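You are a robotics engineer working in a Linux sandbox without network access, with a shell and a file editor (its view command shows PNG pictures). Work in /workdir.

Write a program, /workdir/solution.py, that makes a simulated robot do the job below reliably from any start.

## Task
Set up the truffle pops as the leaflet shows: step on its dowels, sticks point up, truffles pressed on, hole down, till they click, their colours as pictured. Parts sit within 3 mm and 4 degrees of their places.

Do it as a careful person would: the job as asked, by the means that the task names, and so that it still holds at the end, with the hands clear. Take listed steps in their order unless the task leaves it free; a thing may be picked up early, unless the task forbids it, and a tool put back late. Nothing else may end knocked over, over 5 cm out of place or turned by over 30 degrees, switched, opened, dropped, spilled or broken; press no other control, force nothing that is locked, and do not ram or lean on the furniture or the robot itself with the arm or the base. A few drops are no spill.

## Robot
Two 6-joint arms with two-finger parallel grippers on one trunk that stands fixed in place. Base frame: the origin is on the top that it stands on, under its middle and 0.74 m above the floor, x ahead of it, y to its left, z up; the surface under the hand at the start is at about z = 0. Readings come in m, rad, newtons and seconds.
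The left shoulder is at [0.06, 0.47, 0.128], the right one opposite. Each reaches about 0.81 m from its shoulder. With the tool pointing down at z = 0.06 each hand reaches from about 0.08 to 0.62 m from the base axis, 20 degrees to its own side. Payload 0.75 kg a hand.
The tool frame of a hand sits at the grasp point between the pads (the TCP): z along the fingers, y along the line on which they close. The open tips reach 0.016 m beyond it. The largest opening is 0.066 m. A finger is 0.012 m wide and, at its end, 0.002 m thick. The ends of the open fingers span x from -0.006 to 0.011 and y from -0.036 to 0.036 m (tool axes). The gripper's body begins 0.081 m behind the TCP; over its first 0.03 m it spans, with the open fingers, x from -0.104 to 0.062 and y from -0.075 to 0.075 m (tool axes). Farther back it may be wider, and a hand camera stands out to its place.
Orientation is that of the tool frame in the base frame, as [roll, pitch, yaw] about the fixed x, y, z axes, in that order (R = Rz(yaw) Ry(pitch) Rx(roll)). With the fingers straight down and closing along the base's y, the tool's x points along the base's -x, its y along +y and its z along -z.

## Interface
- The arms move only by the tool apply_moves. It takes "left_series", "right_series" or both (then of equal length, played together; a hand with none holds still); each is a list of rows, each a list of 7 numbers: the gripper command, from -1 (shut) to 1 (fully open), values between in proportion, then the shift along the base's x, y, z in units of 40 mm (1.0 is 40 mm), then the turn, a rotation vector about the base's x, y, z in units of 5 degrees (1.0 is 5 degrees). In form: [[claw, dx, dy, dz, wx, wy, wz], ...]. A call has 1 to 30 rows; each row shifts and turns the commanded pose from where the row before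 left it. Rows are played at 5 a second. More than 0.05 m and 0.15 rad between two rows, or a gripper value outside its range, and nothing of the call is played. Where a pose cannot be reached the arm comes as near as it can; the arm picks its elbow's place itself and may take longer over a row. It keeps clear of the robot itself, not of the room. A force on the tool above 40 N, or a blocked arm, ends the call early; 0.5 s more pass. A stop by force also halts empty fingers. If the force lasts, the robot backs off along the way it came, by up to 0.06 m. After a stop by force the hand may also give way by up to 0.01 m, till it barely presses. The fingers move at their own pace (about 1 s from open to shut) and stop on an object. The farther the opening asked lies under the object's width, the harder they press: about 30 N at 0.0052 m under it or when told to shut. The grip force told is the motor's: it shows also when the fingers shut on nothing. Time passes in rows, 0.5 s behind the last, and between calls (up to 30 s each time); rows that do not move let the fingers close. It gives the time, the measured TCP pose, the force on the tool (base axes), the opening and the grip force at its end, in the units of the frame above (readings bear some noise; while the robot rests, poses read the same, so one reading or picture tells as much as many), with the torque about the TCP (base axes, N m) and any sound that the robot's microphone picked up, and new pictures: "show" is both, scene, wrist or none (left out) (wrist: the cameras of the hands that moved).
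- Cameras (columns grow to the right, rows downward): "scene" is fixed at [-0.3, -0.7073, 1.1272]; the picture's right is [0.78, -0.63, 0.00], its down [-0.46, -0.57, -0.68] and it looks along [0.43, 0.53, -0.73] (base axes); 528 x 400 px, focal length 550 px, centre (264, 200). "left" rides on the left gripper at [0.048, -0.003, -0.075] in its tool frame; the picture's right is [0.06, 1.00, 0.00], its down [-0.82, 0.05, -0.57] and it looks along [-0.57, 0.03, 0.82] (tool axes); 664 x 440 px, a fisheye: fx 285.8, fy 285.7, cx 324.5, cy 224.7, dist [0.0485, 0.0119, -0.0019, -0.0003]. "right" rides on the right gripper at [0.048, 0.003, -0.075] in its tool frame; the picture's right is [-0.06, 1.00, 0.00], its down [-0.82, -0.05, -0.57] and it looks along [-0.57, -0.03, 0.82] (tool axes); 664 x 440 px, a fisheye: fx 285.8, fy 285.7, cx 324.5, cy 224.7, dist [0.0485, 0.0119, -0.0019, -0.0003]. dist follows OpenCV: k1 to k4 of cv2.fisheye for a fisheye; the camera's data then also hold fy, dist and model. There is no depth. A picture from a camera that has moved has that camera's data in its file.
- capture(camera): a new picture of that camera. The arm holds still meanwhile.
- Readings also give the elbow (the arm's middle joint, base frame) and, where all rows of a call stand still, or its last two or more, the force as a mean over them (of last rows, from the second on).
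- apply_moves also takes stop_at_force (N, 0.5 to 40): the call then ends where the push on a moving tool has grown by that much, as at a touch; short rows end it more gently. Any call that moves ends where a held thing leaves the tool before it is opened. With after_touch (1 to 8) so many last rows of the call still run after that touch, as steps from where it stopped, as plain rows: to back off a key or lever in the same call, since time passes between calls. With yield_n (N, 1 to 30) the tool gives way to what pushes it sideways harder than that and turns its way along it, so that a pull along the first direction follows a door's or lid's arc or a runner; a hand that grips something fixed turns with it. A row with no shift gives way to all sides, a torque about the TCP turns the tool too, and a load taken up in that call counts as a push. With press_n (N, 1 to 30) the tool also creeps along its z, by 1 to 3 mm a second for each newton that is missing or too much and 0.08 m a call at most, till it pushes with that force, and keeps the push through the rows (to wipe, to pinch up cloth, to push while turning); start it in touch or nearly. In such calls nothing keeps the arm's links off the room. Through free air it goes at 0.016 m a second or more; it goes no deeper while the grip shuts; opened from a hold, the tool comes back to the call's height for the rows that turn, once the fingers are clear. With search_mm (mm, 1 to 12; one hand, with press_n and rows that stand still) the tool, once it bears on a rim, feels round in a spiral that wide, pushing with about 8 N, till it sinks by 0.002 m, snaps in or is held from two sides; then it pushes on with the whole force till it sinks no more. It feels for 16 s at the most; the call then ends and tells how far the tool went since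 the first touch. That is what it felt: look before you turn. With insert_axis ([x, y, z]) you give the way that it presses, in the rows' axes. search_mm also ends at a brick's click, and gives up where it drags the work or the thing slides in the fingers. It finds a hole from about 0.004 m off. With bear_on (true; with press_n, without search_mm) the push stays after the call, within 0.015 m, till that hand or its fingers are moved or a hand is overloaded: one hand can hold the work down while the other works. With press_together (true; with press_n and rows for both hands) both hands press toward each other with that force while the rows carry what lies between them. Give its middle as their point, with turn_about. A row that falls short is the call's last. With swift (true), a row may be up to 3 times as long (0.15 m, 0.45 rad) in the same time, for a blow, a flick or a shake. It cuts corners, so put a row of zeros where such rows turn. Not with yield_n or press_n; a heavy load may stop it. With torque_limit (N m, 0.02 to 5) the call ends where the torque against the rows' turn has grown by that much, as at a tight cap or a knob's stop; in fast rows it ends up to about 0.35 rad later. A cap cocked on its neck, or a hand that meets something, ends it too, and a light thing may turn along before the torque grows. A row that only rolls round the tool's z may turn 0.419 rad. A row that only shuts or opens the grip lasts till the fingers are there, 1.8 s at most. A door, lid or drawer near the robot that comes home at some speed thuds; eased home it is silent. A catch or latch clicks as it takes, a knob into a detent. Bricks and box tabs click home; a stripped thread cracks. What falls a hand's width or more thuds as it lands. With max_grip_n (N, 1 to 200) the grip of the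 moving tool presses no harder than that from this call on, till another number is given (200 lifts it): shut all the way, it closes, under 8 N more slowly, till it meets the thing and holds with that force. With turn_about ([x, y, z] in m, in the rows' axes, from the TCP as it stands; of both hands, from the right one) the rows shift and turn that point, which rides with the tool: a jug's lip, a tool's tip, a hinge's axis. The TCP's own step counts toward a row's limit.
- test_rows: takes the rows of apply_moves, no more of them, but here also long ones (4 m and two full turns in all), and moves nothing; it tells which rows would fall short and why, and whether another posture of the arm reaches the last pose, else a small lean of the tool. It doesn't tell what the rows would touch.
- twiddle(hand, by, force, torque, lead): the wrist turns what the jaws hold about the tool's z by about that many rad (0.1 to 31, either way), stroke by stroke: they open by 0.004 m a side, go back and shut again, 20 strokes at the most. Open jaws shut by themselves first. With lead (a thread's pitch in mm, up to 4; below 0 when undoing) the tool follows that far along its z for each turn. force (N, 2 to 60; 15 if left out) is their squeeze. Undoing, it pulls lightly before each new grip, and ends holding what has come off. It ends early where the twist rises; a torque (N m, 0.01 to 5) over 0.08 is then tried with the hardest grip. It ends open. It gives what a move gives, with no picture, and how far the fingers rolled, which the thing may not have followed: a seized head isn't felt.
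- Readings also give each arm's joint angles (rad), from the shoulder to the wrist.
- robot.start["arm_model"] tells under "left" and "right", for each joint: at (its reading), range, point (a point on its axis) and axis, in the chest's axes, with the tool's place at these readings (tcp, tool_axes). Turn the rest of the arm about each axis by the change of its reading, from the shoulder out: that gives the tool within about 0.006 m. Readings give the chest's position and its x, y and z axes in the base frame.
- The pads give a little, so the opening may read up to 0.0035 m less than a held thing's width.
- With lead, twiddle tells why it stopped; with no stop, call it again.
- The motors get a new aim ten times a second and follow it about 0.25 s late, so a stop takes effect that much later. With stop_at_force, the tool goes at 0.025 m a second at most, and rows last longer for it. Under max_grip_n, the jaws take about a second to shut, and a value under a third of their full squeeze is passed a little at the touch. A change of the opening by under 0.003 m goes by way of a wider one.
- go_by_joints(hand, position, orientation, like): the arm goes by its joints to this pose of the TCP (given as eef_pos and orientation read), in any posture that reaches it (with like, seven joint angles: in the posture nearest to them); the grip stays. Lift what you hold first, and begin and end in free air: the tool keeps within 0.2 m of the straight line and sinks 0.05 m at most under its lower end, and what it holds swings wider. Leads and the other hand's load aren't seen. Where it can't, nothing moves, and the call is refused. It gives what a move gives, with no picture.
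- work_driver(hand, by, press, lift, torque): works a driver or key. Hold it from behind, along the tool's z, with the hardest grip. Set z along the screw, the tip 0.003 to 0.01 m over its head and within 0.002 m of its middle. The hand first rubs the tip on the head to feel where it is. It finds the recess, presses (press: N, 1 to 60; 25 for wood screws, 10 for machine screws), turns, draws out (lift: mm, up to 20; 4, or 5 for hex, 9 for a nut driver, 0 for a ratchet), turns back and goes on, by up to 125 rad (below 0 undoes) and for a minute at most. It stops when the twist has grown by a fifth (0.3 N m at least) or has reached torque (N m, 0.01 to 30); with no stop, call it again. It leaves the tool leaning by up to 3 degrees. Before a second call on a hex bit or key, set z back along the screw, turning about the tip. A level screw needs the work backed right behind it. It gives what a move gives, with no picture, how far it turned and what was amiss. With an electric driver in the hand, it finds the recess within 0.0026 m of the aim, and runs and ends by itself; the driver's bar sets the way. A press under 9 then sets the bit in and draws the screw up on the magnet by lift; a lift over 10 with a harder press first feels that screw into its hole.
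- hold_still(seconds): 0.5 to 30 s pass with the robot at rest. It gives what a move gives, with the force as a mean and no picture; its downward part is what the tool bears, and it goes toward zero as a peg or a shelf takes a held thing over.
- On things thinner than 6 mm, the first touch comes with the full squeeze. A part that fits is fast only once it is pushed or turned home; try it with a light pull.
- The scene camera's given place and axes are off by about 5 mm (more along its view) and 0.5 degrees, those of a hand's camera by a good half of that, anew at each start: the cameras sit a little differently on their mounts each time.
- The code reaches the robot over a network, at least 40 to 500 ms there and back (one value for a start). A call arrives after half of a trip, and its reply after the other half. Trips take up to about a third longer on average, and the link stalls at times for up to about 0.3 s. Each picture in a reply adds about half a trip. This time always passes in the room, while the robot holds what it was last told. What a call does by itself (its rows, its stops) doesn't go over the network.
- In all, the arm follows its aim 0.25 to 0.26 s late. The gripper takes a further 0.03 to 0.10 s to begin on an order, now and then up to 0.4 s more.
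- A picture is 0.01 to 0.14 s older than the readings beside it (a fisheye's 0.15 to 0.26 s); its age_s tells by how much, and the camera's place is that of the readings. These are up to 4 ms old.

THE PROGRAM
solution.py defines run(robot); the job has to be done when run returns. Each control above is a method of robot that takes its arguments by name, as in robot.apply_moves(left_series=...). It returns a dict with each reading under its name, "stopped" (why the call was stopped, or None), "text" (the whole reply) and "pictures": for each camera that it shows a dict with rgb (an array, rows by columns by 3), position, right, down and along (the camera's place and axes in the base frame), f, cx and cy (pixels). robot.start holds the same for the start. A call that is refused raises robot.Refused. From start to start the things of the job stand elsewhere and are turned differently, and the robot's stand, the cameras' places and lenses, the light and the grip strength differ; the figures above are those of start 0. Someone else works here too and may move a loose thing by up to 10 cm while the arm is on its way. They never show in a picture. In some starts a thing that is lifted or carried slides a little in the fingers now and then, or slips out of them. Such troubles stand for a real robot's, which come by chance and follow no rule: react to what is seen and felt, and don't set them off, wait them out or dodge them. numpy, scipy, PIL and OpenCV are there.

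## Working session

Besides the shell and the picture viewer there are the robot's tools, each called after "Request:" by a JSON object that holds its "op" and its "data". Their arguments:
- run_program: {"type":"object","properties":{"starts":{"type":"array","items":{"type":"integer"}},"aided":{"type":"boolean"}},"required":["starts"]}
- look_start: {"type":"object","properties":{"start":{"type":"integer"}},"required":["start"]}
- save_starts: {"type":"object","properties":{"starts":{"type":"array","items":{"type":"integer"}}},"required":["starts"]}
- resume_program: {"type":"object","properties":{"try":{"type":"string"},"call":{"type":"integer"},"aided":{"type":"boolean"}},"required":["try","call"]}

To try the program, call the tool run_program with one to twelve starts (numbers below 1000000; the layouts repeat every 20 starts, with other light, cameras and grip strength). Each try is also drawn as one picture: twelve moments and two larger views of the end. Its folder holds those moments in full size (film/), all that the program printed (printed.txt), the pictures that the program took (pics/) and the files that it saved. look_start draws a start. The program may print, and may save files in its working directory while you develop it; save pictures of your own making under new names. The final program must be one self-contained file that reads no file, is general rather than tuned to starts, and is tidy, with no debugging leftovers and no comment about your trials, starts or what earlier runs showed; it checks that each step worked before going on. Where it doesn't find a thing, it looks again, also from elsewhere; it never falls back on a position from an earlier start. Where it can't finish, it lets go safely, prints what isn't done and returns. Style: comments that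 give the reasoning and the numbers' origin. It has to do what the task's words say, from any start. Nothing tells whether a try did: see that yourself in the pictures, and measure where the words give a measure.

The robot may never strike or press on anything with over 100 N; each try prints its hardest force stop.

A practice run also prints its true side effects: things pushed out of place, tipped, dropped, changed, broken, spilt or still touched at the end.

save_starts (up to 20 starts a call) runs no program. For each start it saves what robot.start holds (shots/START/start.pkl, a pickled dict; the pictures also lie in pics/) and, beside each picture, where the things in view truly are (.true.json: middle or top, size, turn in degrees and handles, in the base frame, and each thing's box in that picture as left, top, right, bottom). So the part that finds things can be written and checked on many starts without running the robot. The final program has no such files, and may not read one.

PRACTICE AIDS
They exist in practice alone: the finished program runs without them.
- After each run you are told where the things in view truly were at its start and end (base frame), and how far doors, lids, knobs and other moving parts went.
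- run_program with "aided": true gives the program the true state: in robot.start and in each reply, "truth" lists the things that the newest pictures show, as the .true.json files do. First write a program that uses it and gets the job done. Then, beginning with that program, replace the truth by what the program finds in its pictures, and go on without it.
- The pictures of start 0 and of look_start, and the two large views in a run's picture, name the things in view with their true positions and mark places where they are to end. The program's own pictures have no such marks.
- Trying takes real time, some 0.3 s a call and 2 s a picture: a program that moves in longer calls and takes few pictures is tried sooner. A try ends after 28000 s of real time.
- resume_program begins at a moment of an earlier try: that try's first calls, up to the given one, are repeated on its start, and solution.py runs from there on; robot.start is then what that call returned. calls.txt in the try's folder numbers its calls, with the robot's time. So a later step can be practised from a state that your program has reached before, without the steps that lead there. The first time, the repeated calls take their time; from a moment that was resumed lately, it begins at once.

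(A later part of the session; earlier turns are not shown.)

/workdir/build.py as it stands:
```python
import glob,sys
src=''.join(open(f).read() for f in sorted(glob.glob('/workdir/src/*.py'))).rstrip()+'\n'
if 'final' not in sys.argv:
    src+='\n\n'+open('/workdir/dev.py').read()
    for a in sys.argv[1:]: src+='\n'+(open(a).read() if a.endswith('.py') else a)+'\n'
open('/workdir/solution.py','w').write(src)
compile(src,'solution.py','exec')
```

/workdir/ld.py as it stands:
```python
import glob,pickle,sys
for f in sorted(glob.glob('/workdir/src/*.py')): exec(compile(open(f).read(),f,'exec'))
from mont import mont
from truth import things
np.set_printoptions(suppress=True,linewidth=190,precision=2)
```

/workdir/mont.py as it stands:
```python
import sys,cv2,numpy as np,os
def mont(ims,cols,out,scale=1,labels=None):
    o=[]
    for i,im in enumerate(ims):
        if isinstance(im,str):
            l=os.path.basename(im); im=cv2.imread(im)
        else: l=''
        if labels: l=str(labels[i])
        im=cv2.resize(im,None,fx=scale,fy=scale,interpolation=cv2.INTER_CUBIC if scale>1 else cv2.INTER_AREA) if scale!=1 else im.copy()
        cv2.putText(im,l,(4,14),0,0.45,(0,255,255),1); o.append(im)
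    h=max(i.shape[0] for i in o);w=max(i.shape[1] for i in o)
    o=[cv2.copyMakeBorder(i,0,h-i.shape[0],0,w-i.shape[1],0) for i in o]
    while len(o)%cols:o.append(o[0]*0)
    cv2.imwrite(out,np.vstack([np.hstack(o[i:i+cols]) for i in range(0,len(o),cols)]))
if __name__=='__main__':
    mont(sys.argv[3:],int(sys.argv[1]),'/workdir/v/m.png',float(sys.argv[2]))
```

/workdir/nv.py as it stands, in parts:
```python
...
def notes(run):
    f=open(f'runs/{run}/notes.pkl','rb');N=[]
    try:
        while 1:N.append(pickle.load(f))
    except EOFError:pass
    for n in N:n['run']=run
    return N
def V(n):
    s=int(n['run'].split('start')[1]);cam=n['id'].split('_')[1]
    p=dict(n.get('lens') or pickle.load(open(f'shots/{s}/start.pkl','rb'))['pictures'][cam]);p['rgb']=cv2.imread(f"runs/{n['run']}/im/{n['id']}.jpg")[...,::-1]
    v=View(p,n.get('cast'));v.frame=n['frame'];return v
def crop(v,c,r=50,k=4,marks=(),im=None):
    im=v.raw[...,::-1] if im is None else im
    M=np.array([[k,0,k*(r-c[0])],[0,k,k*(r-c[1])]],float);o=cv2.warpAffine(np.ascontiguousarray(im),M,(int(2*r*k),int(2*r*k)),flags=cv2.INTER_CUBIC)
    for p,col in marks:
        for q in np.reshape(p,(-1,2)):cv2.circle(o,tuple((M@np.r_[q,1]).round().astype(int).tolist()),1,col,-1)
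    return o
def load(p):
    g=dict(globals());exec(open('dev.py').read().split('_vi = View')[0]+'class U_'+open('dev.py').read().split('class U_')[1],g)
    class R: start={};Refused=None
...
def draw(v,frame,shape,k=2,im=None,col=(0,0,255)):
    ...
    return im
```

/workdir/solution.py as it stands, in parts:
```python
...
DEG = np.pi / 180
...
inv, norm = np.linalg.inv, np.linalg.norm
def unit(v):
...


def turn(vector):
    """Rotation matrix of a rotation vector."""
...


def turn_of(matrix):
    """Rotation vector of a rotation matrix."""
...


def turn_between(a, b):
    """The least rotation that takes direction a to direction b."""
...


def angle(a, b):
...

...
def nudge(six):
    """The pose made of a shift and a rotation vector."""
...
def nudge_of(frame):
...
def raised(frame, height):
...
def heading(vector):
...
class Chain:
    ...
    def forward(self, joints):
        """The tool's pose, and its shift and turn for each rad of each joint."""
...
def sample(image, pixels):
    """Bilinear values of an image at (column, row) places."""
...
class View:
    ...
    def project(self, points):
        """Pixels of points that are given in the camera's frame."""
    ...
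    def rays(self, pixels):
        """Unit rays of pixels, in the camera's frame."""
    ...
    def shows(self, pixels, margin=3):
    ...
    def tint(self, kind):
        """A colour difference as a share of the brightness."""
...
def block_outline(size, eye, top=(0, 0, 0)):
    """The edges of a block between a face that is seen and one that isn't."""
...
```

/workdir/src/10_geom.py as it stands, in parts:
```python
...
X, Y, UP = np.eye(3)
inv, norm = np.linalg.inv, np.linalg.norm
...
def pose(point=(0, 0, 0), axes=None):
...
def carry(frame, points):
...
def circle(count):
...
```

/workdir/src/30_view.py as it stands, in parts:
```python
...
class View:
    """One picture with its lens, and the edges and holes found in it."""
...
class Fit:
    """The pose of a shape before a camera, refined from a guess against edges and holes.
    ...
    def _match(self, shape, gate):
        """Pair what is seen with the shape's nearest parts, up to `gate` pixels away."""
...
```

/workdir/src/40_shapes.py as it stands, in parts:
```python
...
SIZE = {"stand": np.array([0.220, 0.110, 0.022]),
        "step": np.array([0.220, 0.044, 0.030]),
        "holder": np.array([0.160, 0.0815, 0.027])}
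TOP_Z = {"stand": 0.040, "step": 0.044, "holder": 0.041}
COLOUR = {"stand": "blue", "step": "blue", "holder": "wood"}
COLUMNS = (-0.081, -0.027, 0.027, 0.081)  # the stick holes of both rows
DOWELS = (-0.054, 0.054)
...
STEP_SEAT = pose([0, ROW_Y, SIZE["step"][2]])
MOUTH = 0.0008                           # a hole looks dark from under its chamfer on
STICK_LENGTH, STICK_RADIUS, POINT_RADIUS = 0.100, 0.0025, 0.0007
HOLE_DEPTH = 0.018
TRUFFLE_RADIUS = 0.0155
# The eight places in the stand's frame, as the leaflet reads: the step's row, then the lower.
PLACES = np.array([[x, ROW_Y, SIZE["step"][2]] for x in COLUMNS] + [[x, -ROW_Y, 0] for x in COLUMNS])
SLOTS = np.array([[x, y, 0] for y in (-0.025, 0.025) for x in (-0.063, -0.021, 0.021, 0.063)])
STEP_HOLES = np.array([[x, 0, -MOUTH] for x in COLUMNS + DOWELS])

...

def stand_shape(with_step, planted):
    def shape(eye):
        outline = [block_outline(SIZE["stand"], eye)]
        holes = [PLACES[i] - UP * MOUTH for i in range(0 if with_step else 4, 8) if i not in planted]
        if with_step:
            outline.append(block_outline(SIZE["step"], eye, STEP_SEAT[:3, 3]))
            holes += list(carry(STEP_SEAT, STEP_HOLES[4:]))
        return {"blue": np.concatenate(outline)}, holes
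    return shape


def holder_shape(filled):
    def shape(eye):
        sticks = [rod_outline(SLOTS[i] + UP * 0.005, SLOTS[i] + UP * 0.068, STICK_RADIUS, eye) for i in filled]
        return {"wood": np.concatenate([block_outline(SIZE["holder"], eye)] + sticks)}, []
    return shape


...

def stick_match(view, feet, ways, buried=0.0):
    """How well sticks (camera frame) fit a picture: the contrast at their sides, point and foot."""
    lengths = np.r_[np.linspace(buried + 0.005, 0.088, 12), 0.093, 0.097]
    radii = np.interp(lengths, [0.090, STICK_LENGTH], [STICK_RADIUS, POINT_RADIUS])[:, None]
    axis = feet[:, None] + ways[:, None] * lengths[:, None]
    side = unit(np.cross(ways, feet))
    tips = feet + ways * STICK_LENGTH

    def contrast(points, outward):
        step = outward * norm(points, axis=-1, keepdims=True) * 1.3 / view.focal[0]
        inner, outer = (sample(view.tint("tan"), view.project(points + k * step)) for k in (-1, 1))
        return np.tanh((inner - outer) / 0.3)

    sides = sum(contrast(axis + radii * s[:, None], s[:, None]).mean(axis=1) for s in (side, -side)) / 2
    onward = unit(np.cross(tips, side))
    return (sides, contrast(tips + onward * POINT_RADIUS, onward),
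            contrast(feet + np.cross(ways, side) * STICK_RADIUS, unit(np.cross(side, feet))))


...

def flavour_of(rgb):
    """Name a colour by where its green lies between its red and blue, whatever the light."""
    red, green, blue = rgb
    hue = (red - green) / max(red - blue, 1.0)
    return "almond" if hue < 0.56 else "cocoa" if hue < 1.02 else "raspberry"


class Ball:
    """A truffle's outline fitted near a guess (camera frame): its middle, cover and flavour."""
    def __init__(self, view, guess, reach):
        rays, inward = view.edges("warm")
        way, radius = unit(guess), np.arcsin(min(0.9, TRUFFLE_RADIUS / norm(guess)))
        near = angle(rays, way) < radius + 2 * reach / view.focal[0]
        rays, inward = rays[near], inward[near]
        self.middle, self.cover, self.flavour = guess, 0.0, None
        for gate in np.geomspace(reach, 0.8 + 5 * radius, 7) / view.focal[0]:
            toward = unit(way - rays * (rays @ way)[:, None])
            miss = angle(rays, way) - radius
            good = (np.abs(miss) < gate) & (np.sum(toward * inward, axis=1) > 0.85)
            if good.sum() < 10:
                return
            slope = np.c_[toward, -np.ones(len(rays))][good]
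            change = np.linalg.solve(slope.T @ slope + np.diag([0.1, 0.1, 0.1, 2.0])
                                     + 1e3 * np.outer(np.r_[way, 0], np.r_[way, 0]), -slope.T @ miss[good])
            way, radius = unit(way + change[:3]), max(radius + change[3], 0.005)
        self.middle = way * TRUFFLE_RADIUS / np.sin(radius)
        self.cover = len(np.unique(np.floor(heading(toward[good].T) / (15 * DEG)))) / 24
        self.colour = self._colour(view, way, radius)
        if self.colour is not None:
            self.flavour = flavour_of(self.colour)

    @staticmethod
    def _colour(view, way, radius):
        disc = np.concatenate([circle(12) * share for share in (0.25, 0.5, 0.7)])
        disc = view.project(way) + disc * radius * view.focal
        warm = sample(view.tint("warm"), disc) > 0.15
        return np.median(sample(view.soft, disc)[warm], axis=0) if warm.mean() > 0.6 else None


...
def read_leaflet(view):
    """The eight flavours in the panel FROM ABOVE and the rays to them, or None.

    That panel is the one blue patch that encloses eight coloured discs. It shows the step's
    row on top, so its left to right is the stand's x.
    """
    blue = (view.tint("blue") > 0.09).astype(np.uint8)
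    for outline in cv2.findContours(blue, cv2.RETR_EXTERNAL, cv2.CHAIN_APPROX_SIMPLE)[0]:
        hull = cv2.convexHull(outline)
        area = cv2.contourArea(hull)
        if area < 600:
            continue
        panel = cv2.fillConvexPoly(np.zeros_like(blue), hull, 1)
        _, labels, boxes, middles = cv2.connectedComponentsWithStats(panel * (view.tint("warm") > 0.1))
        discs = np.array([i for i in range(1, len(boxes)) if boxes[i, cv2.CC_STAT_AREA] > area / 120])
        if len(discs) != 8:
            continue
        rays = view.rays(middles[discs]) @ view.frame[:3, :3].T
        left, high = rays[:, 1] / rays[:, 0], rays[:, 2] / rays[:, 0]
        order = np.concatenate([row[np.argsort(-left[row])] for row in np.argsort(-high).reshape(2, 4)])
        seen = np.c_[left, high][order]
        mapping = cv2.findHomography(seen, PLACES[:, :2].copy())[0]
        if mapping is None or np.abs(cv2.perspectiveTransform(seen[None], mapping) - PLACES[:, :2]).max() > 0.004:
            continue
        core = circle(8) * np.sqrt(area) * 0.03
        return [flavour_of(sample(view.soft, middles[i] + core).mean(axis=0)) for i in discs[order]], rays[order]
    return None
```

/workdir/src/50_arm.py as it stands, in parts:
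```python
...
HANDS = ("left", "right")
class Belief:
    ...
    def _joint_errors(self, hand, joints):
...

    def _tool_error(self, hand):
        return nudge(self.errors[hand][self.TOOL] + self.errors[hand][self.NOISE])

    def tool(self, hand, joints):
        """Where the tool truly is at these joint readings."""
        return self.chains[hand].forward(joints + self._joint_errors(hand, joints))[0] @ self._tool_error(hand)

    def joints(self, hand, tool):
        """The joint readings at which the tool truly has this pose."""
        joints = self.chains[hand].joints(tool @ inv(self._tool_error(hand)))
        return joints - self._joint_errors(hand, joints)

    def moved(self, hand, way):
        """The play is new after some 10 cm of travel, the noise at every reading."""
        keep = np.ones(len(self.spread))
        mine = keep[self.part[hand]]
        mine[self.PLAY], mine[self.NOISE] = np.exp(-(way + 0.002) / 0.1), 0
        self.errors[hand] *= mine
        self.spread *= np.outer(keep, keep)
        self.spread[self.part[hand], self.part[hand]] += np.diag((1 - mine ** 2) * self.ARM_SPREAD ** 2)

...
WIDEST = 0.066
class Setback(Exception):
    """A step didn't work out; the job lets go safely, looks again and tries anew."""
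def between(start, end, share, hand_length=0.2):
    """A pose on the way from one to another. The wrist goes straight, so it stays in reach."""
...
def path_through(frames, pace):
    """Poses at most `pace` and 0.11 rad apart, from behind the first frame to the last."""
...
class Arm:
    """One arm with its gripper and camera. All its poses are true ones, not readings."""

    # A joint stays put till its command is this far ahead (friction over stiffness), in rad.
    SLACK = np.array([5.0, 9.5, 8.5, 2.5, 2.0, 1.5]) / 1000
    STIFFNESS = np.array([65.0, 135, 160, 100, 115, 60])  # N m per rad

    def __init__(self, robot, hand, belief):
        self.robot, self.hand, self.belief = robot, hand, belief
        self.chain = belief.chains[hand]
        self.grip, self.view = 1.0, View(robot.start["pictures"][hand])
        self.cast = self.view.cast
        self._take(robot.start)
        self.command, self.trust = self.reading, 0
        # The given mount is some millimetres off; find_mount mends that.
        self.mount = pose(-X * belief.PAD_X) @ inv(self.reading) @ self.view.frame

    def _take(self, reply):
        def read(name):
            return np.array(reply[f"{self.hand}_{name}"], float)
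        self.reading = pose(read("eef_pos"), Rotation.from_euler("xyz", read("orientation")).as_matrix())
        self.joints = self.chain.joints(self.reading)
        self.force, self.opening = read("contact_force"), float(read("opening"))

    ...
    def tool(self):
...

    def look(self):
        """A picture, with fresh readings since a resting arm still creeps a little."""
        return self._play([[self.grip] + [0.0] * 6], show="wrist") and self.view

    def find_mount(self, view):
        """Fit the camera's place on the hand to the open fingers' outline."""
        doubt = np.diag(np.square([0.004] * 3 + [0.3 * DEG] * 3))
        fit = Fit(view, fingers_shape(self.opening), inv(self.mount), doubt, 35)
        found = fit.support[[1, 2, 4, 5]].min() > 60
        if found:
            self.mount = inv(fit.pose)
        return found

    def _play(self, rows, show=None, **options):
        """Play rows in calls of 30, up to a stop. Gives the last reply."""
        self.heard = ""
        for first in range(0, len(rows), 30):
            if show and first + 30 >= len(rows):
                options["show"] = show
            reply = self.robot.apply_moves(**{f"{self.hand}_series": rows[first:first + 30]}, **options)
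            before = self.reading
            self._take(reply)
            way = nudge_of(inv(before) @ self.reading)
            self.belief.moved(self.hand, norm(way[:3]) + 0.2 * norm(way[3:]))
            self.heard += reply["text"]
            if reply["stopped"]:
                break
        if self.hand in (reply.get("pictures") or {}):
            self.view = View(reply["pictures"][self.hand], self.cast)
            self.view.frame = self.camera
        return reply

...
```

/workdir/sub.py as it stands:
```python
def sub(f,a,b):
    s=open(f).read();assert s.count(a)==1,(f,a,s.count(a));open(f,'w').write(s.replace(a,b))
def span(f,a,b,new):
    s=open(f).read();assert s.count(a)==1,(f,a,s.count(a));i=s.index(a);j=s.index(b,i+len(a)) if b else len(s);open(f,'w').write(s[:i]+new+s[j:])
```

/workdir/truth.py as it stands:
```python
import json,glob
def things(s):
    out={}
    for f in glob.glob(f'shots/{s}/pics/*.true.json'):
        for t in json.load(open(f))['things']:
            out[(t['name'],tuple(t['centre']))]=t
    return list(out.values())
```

Request:
{"op": "run_program", "data": {"starts": [2,5,8]}}

```text
start 2: the program ran to its end; ended at 88 s after 54 calls; force stops 0; side effects: none; picture: runs/009_start2/film.png
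truly, at the start (base frame, m): pop stand middle [0.165, 0.086, 0.034], turned 101.0 degrees; upper step middle [0.384, 0.057, 0.029], turned -90.0 degrees; pop stick middle [0.304, 0.36, 0.07], turned -90.0 degrees; pop stick middle [0.304, 0.318, 0.07], turned -90.0 degrees; pop stick middle [0.304, 0.276, 0.07], turned -90.0 degrees; pop stick middle [0.304, 0.234, 0.07], turned -90.0 degrees; pop stick middle [0.354, 0.36, 0.07], turned -90.0 degrees; pop stick middle [0.354, 0.318, 0.07], turned -90.0 degrees; pop stick middle [0.354, 0.276, 0.07], turned -90.0 degrees; pop stick middle [0.354, 0.234, 0.07], turned -90.0 degrees; raspberry truffle middle [0.318, 0.13, 0.029], turned -83.0 degrees; cocoa truffle middle [0.471, -0.195, 0.029], turned -165.0 degrees; almond truffle middle [0.196, -0.219, 0.029], turned 51.0 degrees; raspberry truffle middle [0.297, -0.312, 0.033], turned -71.0 degrees; almond truffle middle [0.455, -0.288, 0.029], turned 159.0 degrees; raspberry truffle middle [0.201, -0.434, 0.015], turned 172.0 degrees
truly, at the end (base frame, m): pop stand middle [0.165, 0.086, 0.034], turned 101.0 degrees; upper step middle [0.384, 0.057, 0.029], turned -90.0 degrees; pop stick middle [0.304, 0.36, 0.07], turned -90.0 degrees; pop stick middle [0.304, 0.318, 0.07], turned -90.0 degrees; pop stick middle [0.304, 0.276, 0.07], turned -90.0 degrees; pop stick middle [0.304, 0.234, 0.07], turned -90.0 degrees; pop stick middle [0.354, 0.36, 0.07], turned -90.0 degrees; pop stick middle [0.354, 0.318, 0.07], turned -90.0 degrees; pop stick middle [0.354, 0.276, 0.07], turned -90.0 degrees; pop stick middle [0.354, 0.234, 0.07], turned -90.0 degrees; raspberry truffle middle [0.318, 0.13, 0.029], turned -83.0 degrees; cocoa truffle middle [0.471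, -0.195, 0.029], turned -165.0 degrees; almond truffle middle [0.196, -0.219, 0.029], turned 51.0 degrees; raspberry truffle middle [0.297, -0.312, 0.033], turned -71.0 degrees; almond truffle middle [0.455, -0.288, 0.029], turned 159.0 degrees; raspberry truffle middle [0.201, -0.434, 0.015], turned 172.0 degrees

start 5: the program ran to its end; ended at 81 s after 54 calls; force stops 0; side effects: none; picture: runs/009_start5/film.png
truly, at the start (base frame, m): pop stand middle [0.227, -0.013, 0.033], turned 154.0 degrees; upper step middle [0.424, 0.002, 0.029], turned -91.0 degrees; pop stick middle [0.352, 0.307, 0.07], turned -91.0 degrees; pop stick middle [0.351, 0.265, 0.07], turned -91.0 degrees; pop stick middle [0.35, 0.223, 0.07], turned -91.0 degrees; pop stick middle [0.349, 0.181, 0.07], turned -91.0 degrees; pop stick middle [0.402, 0.305, 0.07], turned -91.0 degrees; pop stick middle [0.401, 0.263, 0.07], turned -91.0 degrees; pop stick middle [0.4, 0.221, 0.07], turned -91.0 degrees; pop stick middle [0.399, 0.179, 0.07], turned -91.0 degrees; raspberry truffle middle [0.474, -0.163, 0.029], turned 39.0 degrees; cocoa truffle middle [0.495, -0.316, 0.029], turned 113.0 degrees; almond truffle middle [0.284, -0.191, 0.03], turned 161.0 degrees; raspberry truffle middle [0.399, -0.475, 0.016], turned 75.0 degrees; almond truffle middle [0.218, -0.142, 0.029], turned -149.0 degrees; raspberry truffle middle [0.355, -0.261, 0.033], turned 142.0 degrees
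truly, at the end (base frame, m): pop stand middle [0.227, -0.013, 0.033], turned 154.0 degrees; upper step middle [0.424, 0.002, 0.029], turned -91.0 degrees; pop stick middle [0.352, 0.307, 0.07], turned -91.0 degrees; pop stick middle [0.351, 0.265, 0.07], turned -91.0 degrees; pop stick middle [0.35, 0.223, 0.07], turned -91.0 degrees; pop stick middle [0.349, 0.181, 0.07], turned -91.0 degrees; pop stick middle [0.402, 0.305, 0.07], turned -91.0 degrees; pop stick middle [0.4, 0.221, 0.07], turned -91.0 degrees; pop stick middle [0.399, 0.179, 0.07], turned -91.0 degrees; raspberry truffle middle [0.474, -0.163, 0.029], turned 39.0 degrees; cocoa truffle middle [0.495, -0.316, 0.029], turned 113.0 degrees; almond truffle middle [0.284, -0.191, 0.03], turned 161.0 degrees; raspberry truffle middle [0.399, -0.475, 0.016], turned 75.0 degrees; almond truffle middle [0.218, -0.142, 0.029], turned -149.0 degrees; raspberry truffle middle [0.355, -0.261, 0.033], turned 142.0 degrees; cocoa truffle middle [0.489, -0.246, 0.029], turned -72.0 degrees

start 8: the program ran to its end; ended at 76 s after 54 calls; force stops 0; side effects: none; picture: runs/009_start8/film.png
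truly, at the start (base frame, m): pop stand middle [0.182, 0.135, 0.034], turned 107.0 degrees; upper step middle [0.389, 0.01, 0.029], turned -90.0 degrees; pop stick middle [0.309, 0.313, 0.07], turned -90.0 degrees; pop stick middle [0.309, 0.271, 0.07], turned -90.0 degrees; pop stick middle [0.309, 0.229, 0.07], turned -90.0 degrees; pop stick middle [0.309, 0.187, 0.07], turned -90.0 degrees; pop stick middle [0.359, 0.313, 0.07], turned -90.0 degrees; pop stick middle [0.359, 0.271, 0.07], turned -90.0 degrees; pop stick middle [0.359, 0.229, 0.07], turned -90.0 degrees; pop stick middle [0.359, 0.187, 0.07], turned -90.0 degrees; raspberry truffle middle [0.425, -0.223, 0.029], turned 41.0 degrees; cocoa truffle middle [0.322, -0.118, 0.03], turned 36.0 degrees; almond truffle middle [0.182, -0.117, 0.029], turned -83.0 degrees; raspberry truffle middle [0.332, 0.104, 0.029], turned 128.0 degrees; almond truffle middle [0.341, -0.438, 0.015], turned 110.0 degrees; raspberry truffle middle [0.239, -0.075, 0.029], turned 119.0 degrees
truly, at the end (base frame, m): pop stand middle [0.182, 0.135, 0.034], turned 107.0 degrees; upper step middle [0.389, 0.01, 0.029], turned -90.0 degrees; pop stick middle [0.309, 0.313, 0.07], turned -90.0 degrees; pop stick middle [0.309, 0.271, 0.07], turned -90.0 degrees; pop stick middle [0.309, 0.229, 0.07], turned -90.0 degrees; pop stick middle [0.309, 0.187, 0.07], turned -90.0 degrees; pop stick middle [0.359, 0.313, 0.07], turned -90.0 degrees; pop stick middle [0.359, 0.271, 0.07], turned -90.0 degrees; pop stick middle [0.359, 0.229, 0.07], turned -90.0 degrees; pop stick middle [0.359, 0.187, 0.07], turned -90.0 degrees; raspberry truffle middle [0.425, -0.223, 0.029], turned 41.0 degrees; cocoa truffle middle [0.322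, -0.118, 0.03], turned 36.0 degrees; almond truffle middle [0.182, -0.117, 0.029], turned -83.0 degrees; raspberry truffle middle [0.332, 0.104, 0.029], turned 128.0 degrees; almond truffle middle [0.341, -0.438, 0.015], turned 110.0 degrees; raspberry truffle middle [0.239, -0.075, 0.029], turned 119.0 degrees
```

```bash
cd /workdir && cat > t1.py <<'E'
from ld import *
im=np.full((6*150,6*200,3),255,np.uint8);row=0
for s in(2,5,8):
  L=pickle.load(open(f'runs/009_start{s}/log.pkl','rb'))
  for h in HANDS:
    for r,col in((.52,(0,0,255)),(.28,(255,0,0))):
      M=[l for l in L if l['hand']==h and l['r']==r]
      u=np.array([l['d']+l['lead'] for l in M])*1000;g=np.array([l['got'] for l in M])*1000;o=[]
      for j in range(6):
        mv=(abs(g[:,j])>.7)&(g[:,j]*u[:,j]>0);A=np.c_[np.sign(u[mv,j]),np.ones(mv.sum())];x=np.linalg.lstsq(A,(u-g)[mv,j],rcond=None)[0]
        o.append(f'{x[0]:5.1f}{x[1]:+5.1f}~{np.std(A@x-(u-g)[mv,j]):.1f}')
        cv2.line(im,(j*200+5,row*150+75),(j*200+195,row*150+75),(200,200,200));cv2.line(im,(j*200+100,row*150+5),(j*200+100,row*150+145),(200,200,200))
        for a,b in zip(u[:,j],g[:,j]):cv2.circle(im,(int(j*200+100+a*4.5),int(row*150+75-b*4.5)),2,col,-1)
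      print(s,h[0],r,' | '.join(o))
    row+=1
cv2.imwrite('v/m.png',im)
E
python3 t1.py
```

```text
2 l 0.52   5.0 +0.7~1.5 |  10.1 -3.0~2.6 |   5.0 +2.6~3.9 |   1.8 -0.5~1.6 |  -0.0 -2.6~2.7 |   3.7 -1.3~1.8
2 l 0.28   4.5 -2.4~2.2 |   6.6 +2.8~1.9 |   7.6 +1.1~1.9 |   2.4 -0.0~1.5 |   0.7 -2.4~2.4 |  -0.3 -2.9~2.1
2 r 0.52   5.9 +2.8~1.2 |   4.6 -8.3~4.6 |   6.4+13.0~6.7 |   1.8 +0.6~2.0 |   1.0 -1.2~2.8 |   1.2 +0.8~2.9
2 r 0.28   3.6 +3.2~3.4 |   7.3 +1.0~1.9 |   7.8 -1.2~1.6 |   1.6 +1.2~2.1 |   1.5 -0.5~1.7 |  -0.0 +4.0~3.0
5 l 0.52   5.5 -2.2~0.9 |   7.4 -0.5~2.2 |   6.2 -0.1~3.4 |   1.8 +0.7~1.4 |  -1.2 +2.6~2.9 |   1.9 -0.0~1.2
5 l 0.28   4.6 -3.3~2.2 |   7.3 +5.6~2.0 |   8.4 -2.6~2.8 |   1.3 +0.9~1.6 |   1.3 -0.5~2.0 |   3.1 -4.6~2.4
5 r 0.52   5.4 +4.2~1.6 |   4.0 -7.0~4.6 |   2.6 +5.8~6.8 |   1.5 -0.7~1.7 |  -1.9 -1.1~3.7 |   2.9 +2.0~1.8
5 r 0.28   4.6 +2.1~3.3 |   7.7 -3.6~2.1 |   5.9 +3.3~1.4 |   1.8 -0.1~1.8 |   2.2 -7.9~2.2 |   2.3 +3.9~2.1
8 l 0.52   4.8 -2.0~1.4 |   9.2 +0.3~1.5 |   3.5 -8.2~3.8 |   1.6 +0.4~2.3 |  -4.8 +4.8~4.5 |   0.9 -0.8~2.3
8 l 0.28   4.5 -2.8~2.7 |   6.6 +3.8~2.0 |   8.2 -1.2~1.8 |   1.8 +0.6~2.1 |   3.4 -3.4~1.8 |   1.9 -2.3~3.7
8 r 0.52   4.9 -0.7~0.9 |   8.8 -3.5~1.4 |   4.9 +4.7~3.8 |   1.2 +2.3~2.0 |  -0.2 -4.2~3.4 |   1.1 +0.5~1.3
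8 r 0.28   4.6 +1.3~1.4 |   6.9 +2.7~2.6 |   7.8 -2.1~2.4 |   1.0 +0.9~1.9 |   2.3 +0.1~1.7 |   1.2 +2.1~1.9
```

View /workdir/v/m.png

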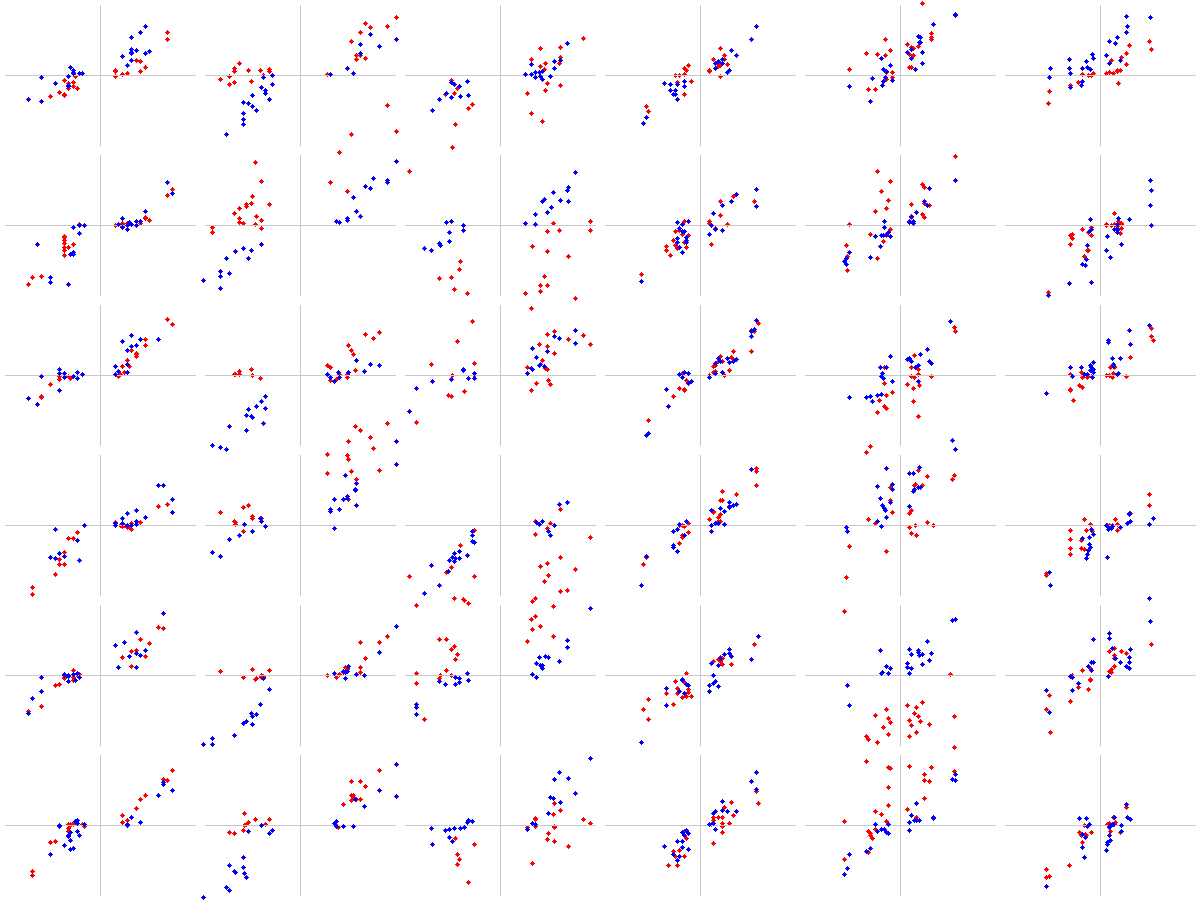

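```bash
cd /workdir && cat > t1.py <<'E'
from nv import *
from scipy.optimize import least_squares
N=[n for n in notes('006_start2') if n['tag']=='pregrasp'];b=load('006_start2/ck/111.pkl');H=b.blocks['holder']
import json,os
P=pickle.load(open('shots/2/start.pkl','rb'))['pictures']['left']
fs=sorted(glob.glob('runs/006_start2/pics/*left.json'));arm=b.arms[0]
S=pickle.load(open('shots/2/start.pkl','rb'))
r0=pose(S['left_eef_pos'],Rotation.from_euler('xyz',S['left_orientation']).as_matrix());m0=inv(r0)@View(P).frame
views=[]
ims=sorted(glob.glob('runs/006_start2/im/*left.jpg'));print(len(fs),len(ims))
for f,g in zip(fs[-len(ims):],ims):
    k=int(os.path.basename(g)[:4])
    if k not in(6,44,45,69,91,92,73,96):continue
    p=dict(P);p.update(json.load(open(f)));p['rgb']=cv2.imread(f[:-4]+'png')[...,::-1];v=View(p)
    v.frame=b.belief.tool('left',arm.chain.joints(v.frame@inv(m0)))@arm.mount;views.append((k,v,[i for i in range(8) if i>=(k>50)+(k>72)+(k>95)]))
for L,W,Hh in((.16,.0815,.027),(.16,.08,.03),(.16,.08,.026),(.162,.082,.03),(.158,.08,.03)):
    SIZE['holder'][:]=L,W,Hh;o=[];pics=[]
    for k,v,fl in views:
        F=Fit(v,holder_shape(fl),inv(v.frame)@H,np.diag(np.square([.005]*3+[.02]*3)),10);m,_=F._match(holder_shape(fl),1.5);r=m(F.change)
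        ds=np.arange(.015,.032,.0005);sc=[stick_match(v,carry(F.pose,SLOTS[fl]-UP*d),np.tile(F.pose[:3,2],(len(fl),1)))[1].sum() for d in ds]
        o.append(f'{F.edge_count}/{r.std():.2f}/z{(v.frame@F.pose)[2,3]*1e3:.0f}/d{ds[np.argmax(sc)]*1e3:.0f}');pics.append(draw(v,F.pose,holder_shape(fl),k=1.5))
    print(L,W,Hh,*o)
    if W==.0815:mont([pics[i][:400] for i in(0,1,2,3,4,6)],2,'v/m.png')
E
python3 t1.py
```

```text
64 63
0.16 0.0815 0.027 620/0.23/z46/d30 361/0.20/z46/d28 760/0.33/z44/d27 719/0.38/z46/d28 480/0.23/z46/d28 470/0.18/z46/d31 676/0.34/z44/d27 409/0.16/z48/d32
0.16 0.08 0.03 628/0.30/z47/d31 378/0.30/z50/d32 788/0.43/z47/d29 734/0.56/z48/d31 503/0.36/z49/d31 462/0.16/z50/d31 667/0.31/z47/d29 400/0.15/z53/d32
0.16 0.08 0.026 632/0.39/z47/d32 378/0.30/z50/d32 788/0.43/z47/d29 733/0.56/z48/d31 503/0.37/z49/d31 462/0.16/z50/d31 667/0.31/z47/d29 400/0.15/z53/d32
0.162 0.082 0.03 601/0.20/z43/d27 354/0.19/z45/d27 749/0.34/z44/d26 710/0.36/z45/d27 472/0.20/z44/d27 467/0.28/z45/d26 670/0.34/z44/d25 409/0.20/z46/d26
0.158 0.08 0.03 647/0.29/z49/d32 379/0.29/z49/d32 788/0.37/z47/d29 740/0.52/z48/d31 506/0.34/z49/d31 480/0.25/z50/d32 693/0.45/z47/d29 409/0.20/z52/d32
```

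View /workdir/v/m.png

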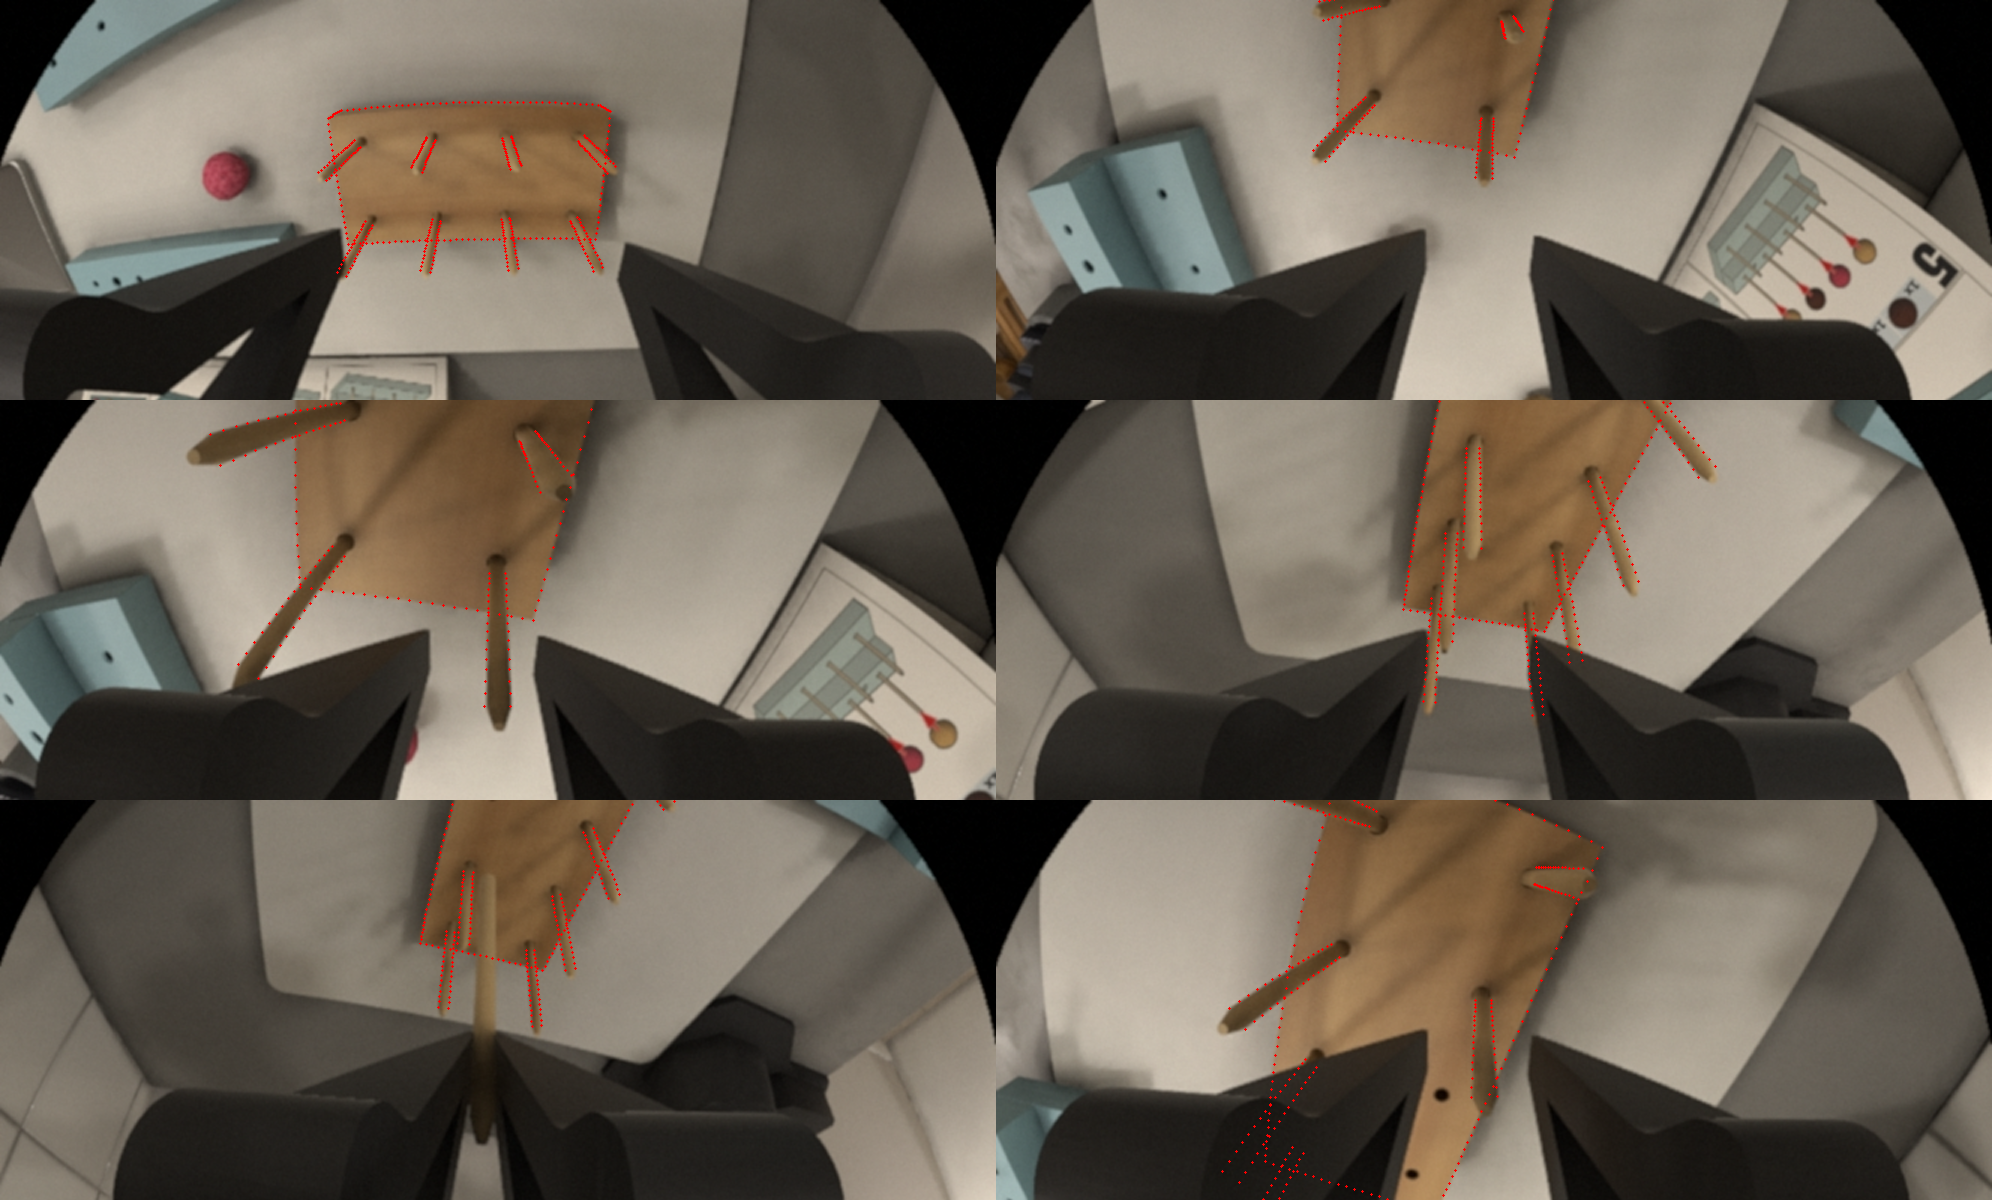

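```bash
cd /workdir && python3 - <<'E'
from sub import *
f='src/40_shapes.py'
sub(f,'[0.160, 0.0815, 0.027]','[0.162, 0.0825, 0.030]')
sub(f,'"holder": 0.041}','"holder": 0.044}')
sub(f,'HOLE_DEPTH = 0.018\nTRUFFLE_RADIUS = 0.0155','DEPTH = {"stand": 0.018, "holder": 0.024}  # of their holes\nTRUFFLE_RADIUS = 0.0162\nTHROAT_RADIUS = 0.0133                   # its hole looks dark from this near its middle on')
span(f,'STEP_HOLES = ','\n\n','HOLES = {"stand": PLACES, "holder": SLOTS}\nSTEP_HOLES = np.array([[x, 0, -MOUTH] for x in COLUMNS + DOWELS])')
span(f,'def stand_shape(','def holder_shape','''def stand_shape(step_on, step_above, filled):
    def shape(eye):
        outline = block_outline(SIZE["stand"], eye)
        holes = [PLACES[i] - UP * MOUTH for i in range(0 if step_on else 4, 8) if i not in filled]
        if step_on:
            outline = np.concatenate([outline, block_outline(SIZE["step"], eye, STEP_SEAT[:3, 3])])
            holes += list(carry(STEP_SEAT, STEP_HOLES[4:]))
        elif step_above:  # the step's own edge would be taken for the one that it hides
            outline = outline[outline[:, :, 1].min(axis=1) < 0]
        return {"blue": outline}, holes
    return shape


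''')
span(f,'def stick_match(','def flavour_of','''def stick_match(view, frame, feet, ways, buried=0.0):
    """The contrast, up to 1, at the sides, the point and the foot of sticks that are tried out.

    Feet and directions are given in `frame`, which itself is given in the camera's.
    """
    feet, ways = carry(frame, feet), ways @ frame[:3, :3].T
    lengths = np.r_[np.linspace(buried + 0.005, 0.090, 11), 0.096]
    radii = np.interp(lengths, [0.092, STICK_LENGTH], [STICK_RADIUS, POINT_RADIUS])[:, None]
    axis = feet[:, None] + ways[:, None] * lengths[:, None]
    side = unit(np.cross(ways, feet))
    tips = feet + ways * STICK_LENGTH

    def contrast(points, outward):
        step = outward * norm(points, axis=-1, keepdims=True) * 1.3 / view.focal[0]
        inner, outer = (sample(view.tint("tan"), view.project(points + k * step)) for k in (-1, 1))
        return np.tanh((inner - outer) / 0.3) * view.shows(view.project(points))

    sides = sum(contrast(axis + radii * s[:, None], s[:, None]).mean(axis=1) for s in (side, -side)) / 2
    onward = unit(np.cross(tips, side))
    return (sides, contrast(tips + onward * POINT_RADIUS / 2, onward),
            contrast(feet + np.cross(ways, side) * STICK_RADIUS, unit(np.cross(side, feet))))


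def grid(*ranges):
    """All combinations of 2 n + 1 values each within +-half, for (half, n) pairs."""
    return np.array(list(itertools.product(*(np.linspace(-half, half, 2 * n + 1) for half, n in ranges))))


class Stick:
    """A stick's pose fitted near a guess (camera frame; origin at the foot, z to the point).

    It may have slid along itself, and swung about the place `pivot` above its foot. `ranges`
    are those of grid: the lean toward x and y, and the slide.
    """

    def __init__(self, view, guess, pivot, ranges, buried=0.0):
        tried = grid(*ranges)
        ways = unit(np.c_[tried[:, :2], np.ones(len(tried))])
        feet = UP * pivot + ways * (tried[:, 2:] - pivot)
        sides, point, foot = stick_match(view, guess, feet, ways, buried)
        oddness = norm(tried / [0.1, 0.1, 0.01], axis=1)
        best = np.argmax(sides + 0.4 * point + (0 if buried else 0.4 * foot) - 0.04 * oddness)
        self.pose = guess @ pose(feet[best], turn_between(UP, ways[best]))
        self.sides, self.point, self.foot = sides[best], point[best], foot[best]


''')
sub(f,'''        self.colour = self._colour(view, way, radius)
        if self.colour is not None:
            self.flavour = flavour_of(self.colour)

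    @staticmethod
    def _colour(view, way, radius):
''','')
sub(f,'''        return np.median(sample(view.soft, disc)[warm], axis=0) if warm.mean() > 0.6 else None
''','''        if warm.mean() > 0.6:
            self.flavour = flavour_of(np.median(sample(view.soft, disc)[warm], axis=0))

    def hole(self, view):
        """The way that its hole faces, in the camera's frame, or None if it isn't on this side.

        A hole is under half as bright as all of a ring round it. The almond's flecks are
        lighter, and a finger in front of the truffle would darken the ring too.
        """
        red = cv2.GaussianBlur(view.rgb[..., 0], (0, 0), 0.0007 * view.focal[0] / norm(self.middle))
        flat = grid((0.9, 45), (0.9, 45))
        flat = flat[norm(flat, axis=1) < 0.9]
        ways = np.c_[flat, -np.sqrt(1 - np.sum(flat ** 2, axis=1))] @ turn_between(UP, self.middle).T
        across = unit(np.cross(ways, X))

        def ring(radius, opening):
            rim = circle(12) @ np.stack([across, np.cross(ways, across)], axis=1)
            points = ways[:, None] * np.cos(opening * DEG) + rim * np.sin(opening * DEG)
            return sample(red, view.project(self.middle + radius * points))

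        core, around = ring(THROAT_RADIUS, 6).mean(axis=1), ring(0.0148, 24)
        share = (core + 2) / (around.min(axis=1) + 2)
        best = share.argmin()
        self.darkness = share[best]  #DEV
        if share[best] > 0.56:
            return None
        weight = np.maximum(0.6 * core[best] + 0.4 * around[best].min() - core, 0)
        return unit((weight * (angle(ways, ways[best]) < 20 * DEG)) @ ways)
''')
sub(f,'''"""The eight flavours in the panel FROM ABOVE and the rays to them, or None.''','''"""The eight flavours in the panel FROM ABOVE and the panel's middle, or None.''')
sub(f,'''        return [flavour_of(sample(view.soft, middles[i] + core).mean(axis=0)) for i in discs[order]], rays[order]
''','''        ahead = 0.067 / (seen[::4, 0] - seen[3::4, 0]).mean()  # a printed row is 67 mm long
        return ([flavour_of(sample(view.soft, middles[i] + core).mean(axis=0)) for i in discs[order]],
                view.frame[:3, 3] + ahead * np.r_[1, seen.mean(axis=0)])
''')

f='src/50_arm.py'
span(f,'    def _tool_error(self, hand):','    def moved(','''    def tool(self, hand, joints):
        """Where the tool truly is at these joint readings."""
        flange = self.chains[hand].forward(joints + self._joint_errors(hand, joints))[0]
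        return flange @ nudge(self.errors[hand][self.TOOL] + self.errors[hand][self.NOISE])

    def joints(self, hand, tool):
        """The motors' angles at which the tool truly has this pose."""
        joints = self.chains[hand].joints(tool @ inv(nudge(self.errors[hand][self.TOOL])))
        return joints - self._joint_errors(hand, joints)

''')
sub(f,'''        self.command, self.trust = self.reading, 0
        # The given''','''        self.command, self.load, self.clicks = self.reading, None, 0
        # The given''')
sub(f,'''        self.force, self.opening = read("contact_force"), float(read("opening"))''','''        self.opening = float(read("opening"))
        self.force = read("contact_force")  #DEV''')
span(f,'    def look(self):','    def find_mount','''    def look(self):
        """A picture, with fresh readings since a resting arm still creeps a little."""
        self._play([[self.grip] + [0.0] * 6], look=True)
        return self.view

''')
span(f,'    def _play(self','','''    def _play(self, rows, look=False):
        """Play rows in calls of 30. A stop of any kind is a setback."""
        for first in range(0, len(rows), 30):
            show = "wrist" if look and first + 30 >= len(rows) else "none"
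            reply = self.robot.apply_moves(**{f"{self.hand}_series": rows[first:first + 30]}, show=show)
            before = self.reading
            self._take(reply)
            way = nudge_of(inv(before) @ self.reading)
            self.belief.moved(self.hand, norm(way[:3]) + 0.2 * norm(way[3:]))
            sounds = " ".join(line for line in reply["text"].splitlines() if line.startswith("heard"))
            self.clicks += "snap" in sounds or "click" in sounds
            if reply["stopped"]:
                self.command = self.reading  # the robot has put its command about there
                raise Setback(f"the {self.hand} arm was stopped: {reply['stopped']}")
        if look:
            self.view = View(reply["pictures"][self.hand], self.cast)
            self.view.frame = self.camera

    def _send(self, joint_path, look=False):
        """Command a series of joint angles."""
        frames = [self.command] + [self.chain.forward(joints)[0] for joints in joint_path]
        frames = frames[:1] + path_through(frames, 0.045)
        self.command = frames[-1]
        self._play([[self.grip, *((b[:3, 3] - a[:3, 3]) / 0.04).tolist(),
                     *(turn_of(b[:3, :3] @ a[:3, :3].T) / (5 * DEG)).tolist()]
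                    for a, b in zip(frames, frames[1:])], look)

    def go(self, *waypoints, pace=0.035, look=False, free=True):
        """Move through poses and come to rest at the last, `pace` m a row.

        Each joint's command leads by its slack; the last row takes the lead away, or the arm
        would creep on. Where a move through `free` air ends tells where the robot's command
        lies, which no reading gives.
        """
        path = path_through([self.tool, *waypoints], pace)
        joints = np.array([self.belief.joints(self.hand, frame) for frame in [self.tool] + path])
        led = joints[1:] + self.SLACK * np.clip(np.diff(joints, axis=0) * len(path) / 0.002, -1, 1)
        self._send([*led, led[-1], joints[-1]], look)
        if free:
            far_off = norm(self.reading[:3, 3] - self.command[:3, 3]) > 0.004
            self.command = between(self.command, self.reading, 0.8 if far_off else 0.4)

    def come_down(self, target):
        """Reach a pose from a little above it, each joint always from the same side, and look.

        Friction and play then err alike every time, so a second go can make up for the first.
        """
        end, above = (self.belief.joints(self.hand, raised(target, height)) for height in (0, 0.005))
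        side = np.where(end - above > -0.001, 1, -1)
        start, finish = above - side * (self.PLAY + self.SLACK), end + side * self.SLACK
        self._send([start, start, above + side * self.SLACK, finish, finish, end], look=True)
        self.command = between(self.command, self.reading, 0.65)

    def ease(self):
        """Take the load off without moving."""
        self._send([self.joints])

    def set_grip(self, opening, look=False):
        self.grip = float(np.clip(2 * opening / WIDEST - 1, -1, 1))
        if look or abs(opening - self.opening) > 0.001:
            self._play([[self.grip] + [0.0] * 6] * 2, look)
''')
sub(f,'''    STIFFNESS = np.array([65.0, 135, 160, 100, 115, 60])  # N m per rad
''','''    PLAY = np.array([4.0, 0, 0, 10, 8, 4]) / 1000  # a motor turns this far before its link follows
''')
sub(f,'[5.0, 9.5, 8.5, 2.5, 2.0, 1.5]','[5.0, 8.5, 7.5, 2.0, 2.0, 1.5]')
s=open('build.py').read()
s=s.replace("open('/workdir/solution.py'","else: src=''.join(l for l in src.splitlines(True) if not l.rstrip().endswith('#DEV'))\nopen('/workdir/solution.py'")
open('build.py','w').write(s)
E
cat > t1.py <<'E'
from nv import *
for n in notes('007_start2'):
    if n['tag']!='hole':continue
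    v=V(n);B=Ball(v,carry(inv(v.frame),n['middle']),25);h=B.hole(v);print(B.cover,B.flavour,(carry(v.frame,B.middle)-n['middle'])*1000,B.darkness,h is not None and turn_of(turn_between(n['hole'],v.frame[:3,:3]@h))/DEG)
b=load('007_start2/ck/129.pkl')
for i in(118,119,121,126,133,150,151,153):
    v=V(dict(run='007_start2',id=f'{i:04d}_right',frame=np.eye(4)));B=Ball(v,carry(inv(b.arms[1].mount),UP*.01),25);B.hole(v);print(i,B.darkness)
o=[]
for n in notes('006_start2'):
    if n['tag']!='stick' or 'left' not in n['id']:continue
    v=V(n);g=inv(v.frame)@n['T'];T=v.frame@inv(b.arms[0].mount);g=g@pose(axes=turn(UP*heading(n['T'][:3,:3].T@-T[:3,0])))
    S=Stick(v,g,.078,((.25,30),(0,0),(.02,20)));S=Stick(v,S.pose,.078,((.015,4),(.04,8),(.002,4)));d=nudge_of(inv(g)@S.pose);print(d[:3]*1000,d[3:]/DEG,S.sides,S.point,S.foot)
    for l in(0,.1):o.append(crop(v,v.project(carry(g,UP*l)),30,5,[(v.project(carry(g,UP*l)),(0,0,255)),(v.project(carry(S.pose,UP*l)),(0,255,0))]))
mont(o,6,'v/m.png')
E
python3 t1.py
```

```text
0.7083333333333334 almond [2.14 8.76 2.52] 0.34529337 [ 0.26 -0.16 -0.25]
1.0 almond [-0.13  8.52 -2.51] 0.47782543 [-3.03 -1.53 -0.82]
0.6666666666666666 cocoa [2.14 6.25 1.61] 0.36373353 [-0.17 -0.41 -0.75]
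0.9583333333333334 cocoa [ 0.66  4.56 -1.34] 0.46963322 [-5.15 -0.03 -0.19]
118 1.0664127
119 1.0356939
121 0.9198571
126 1.0500712
133 1.0297388
150 1.0680255
151 1.0958042
153 1.0361862
[-0.294  0.    -5.499] [ 0.     0.215 -0.   ] 0.3827384 0.46766356 0.40910488
[ 0.712 -0.392 -7.496] [-0.286 -0.477 -0.001] 0.34401828 0.19694969 0.47942737
[ 0.692  0.    -4.997] [-0.    -0.477 -0.   ] 0.36612898 0.53806025 0.3109059
```

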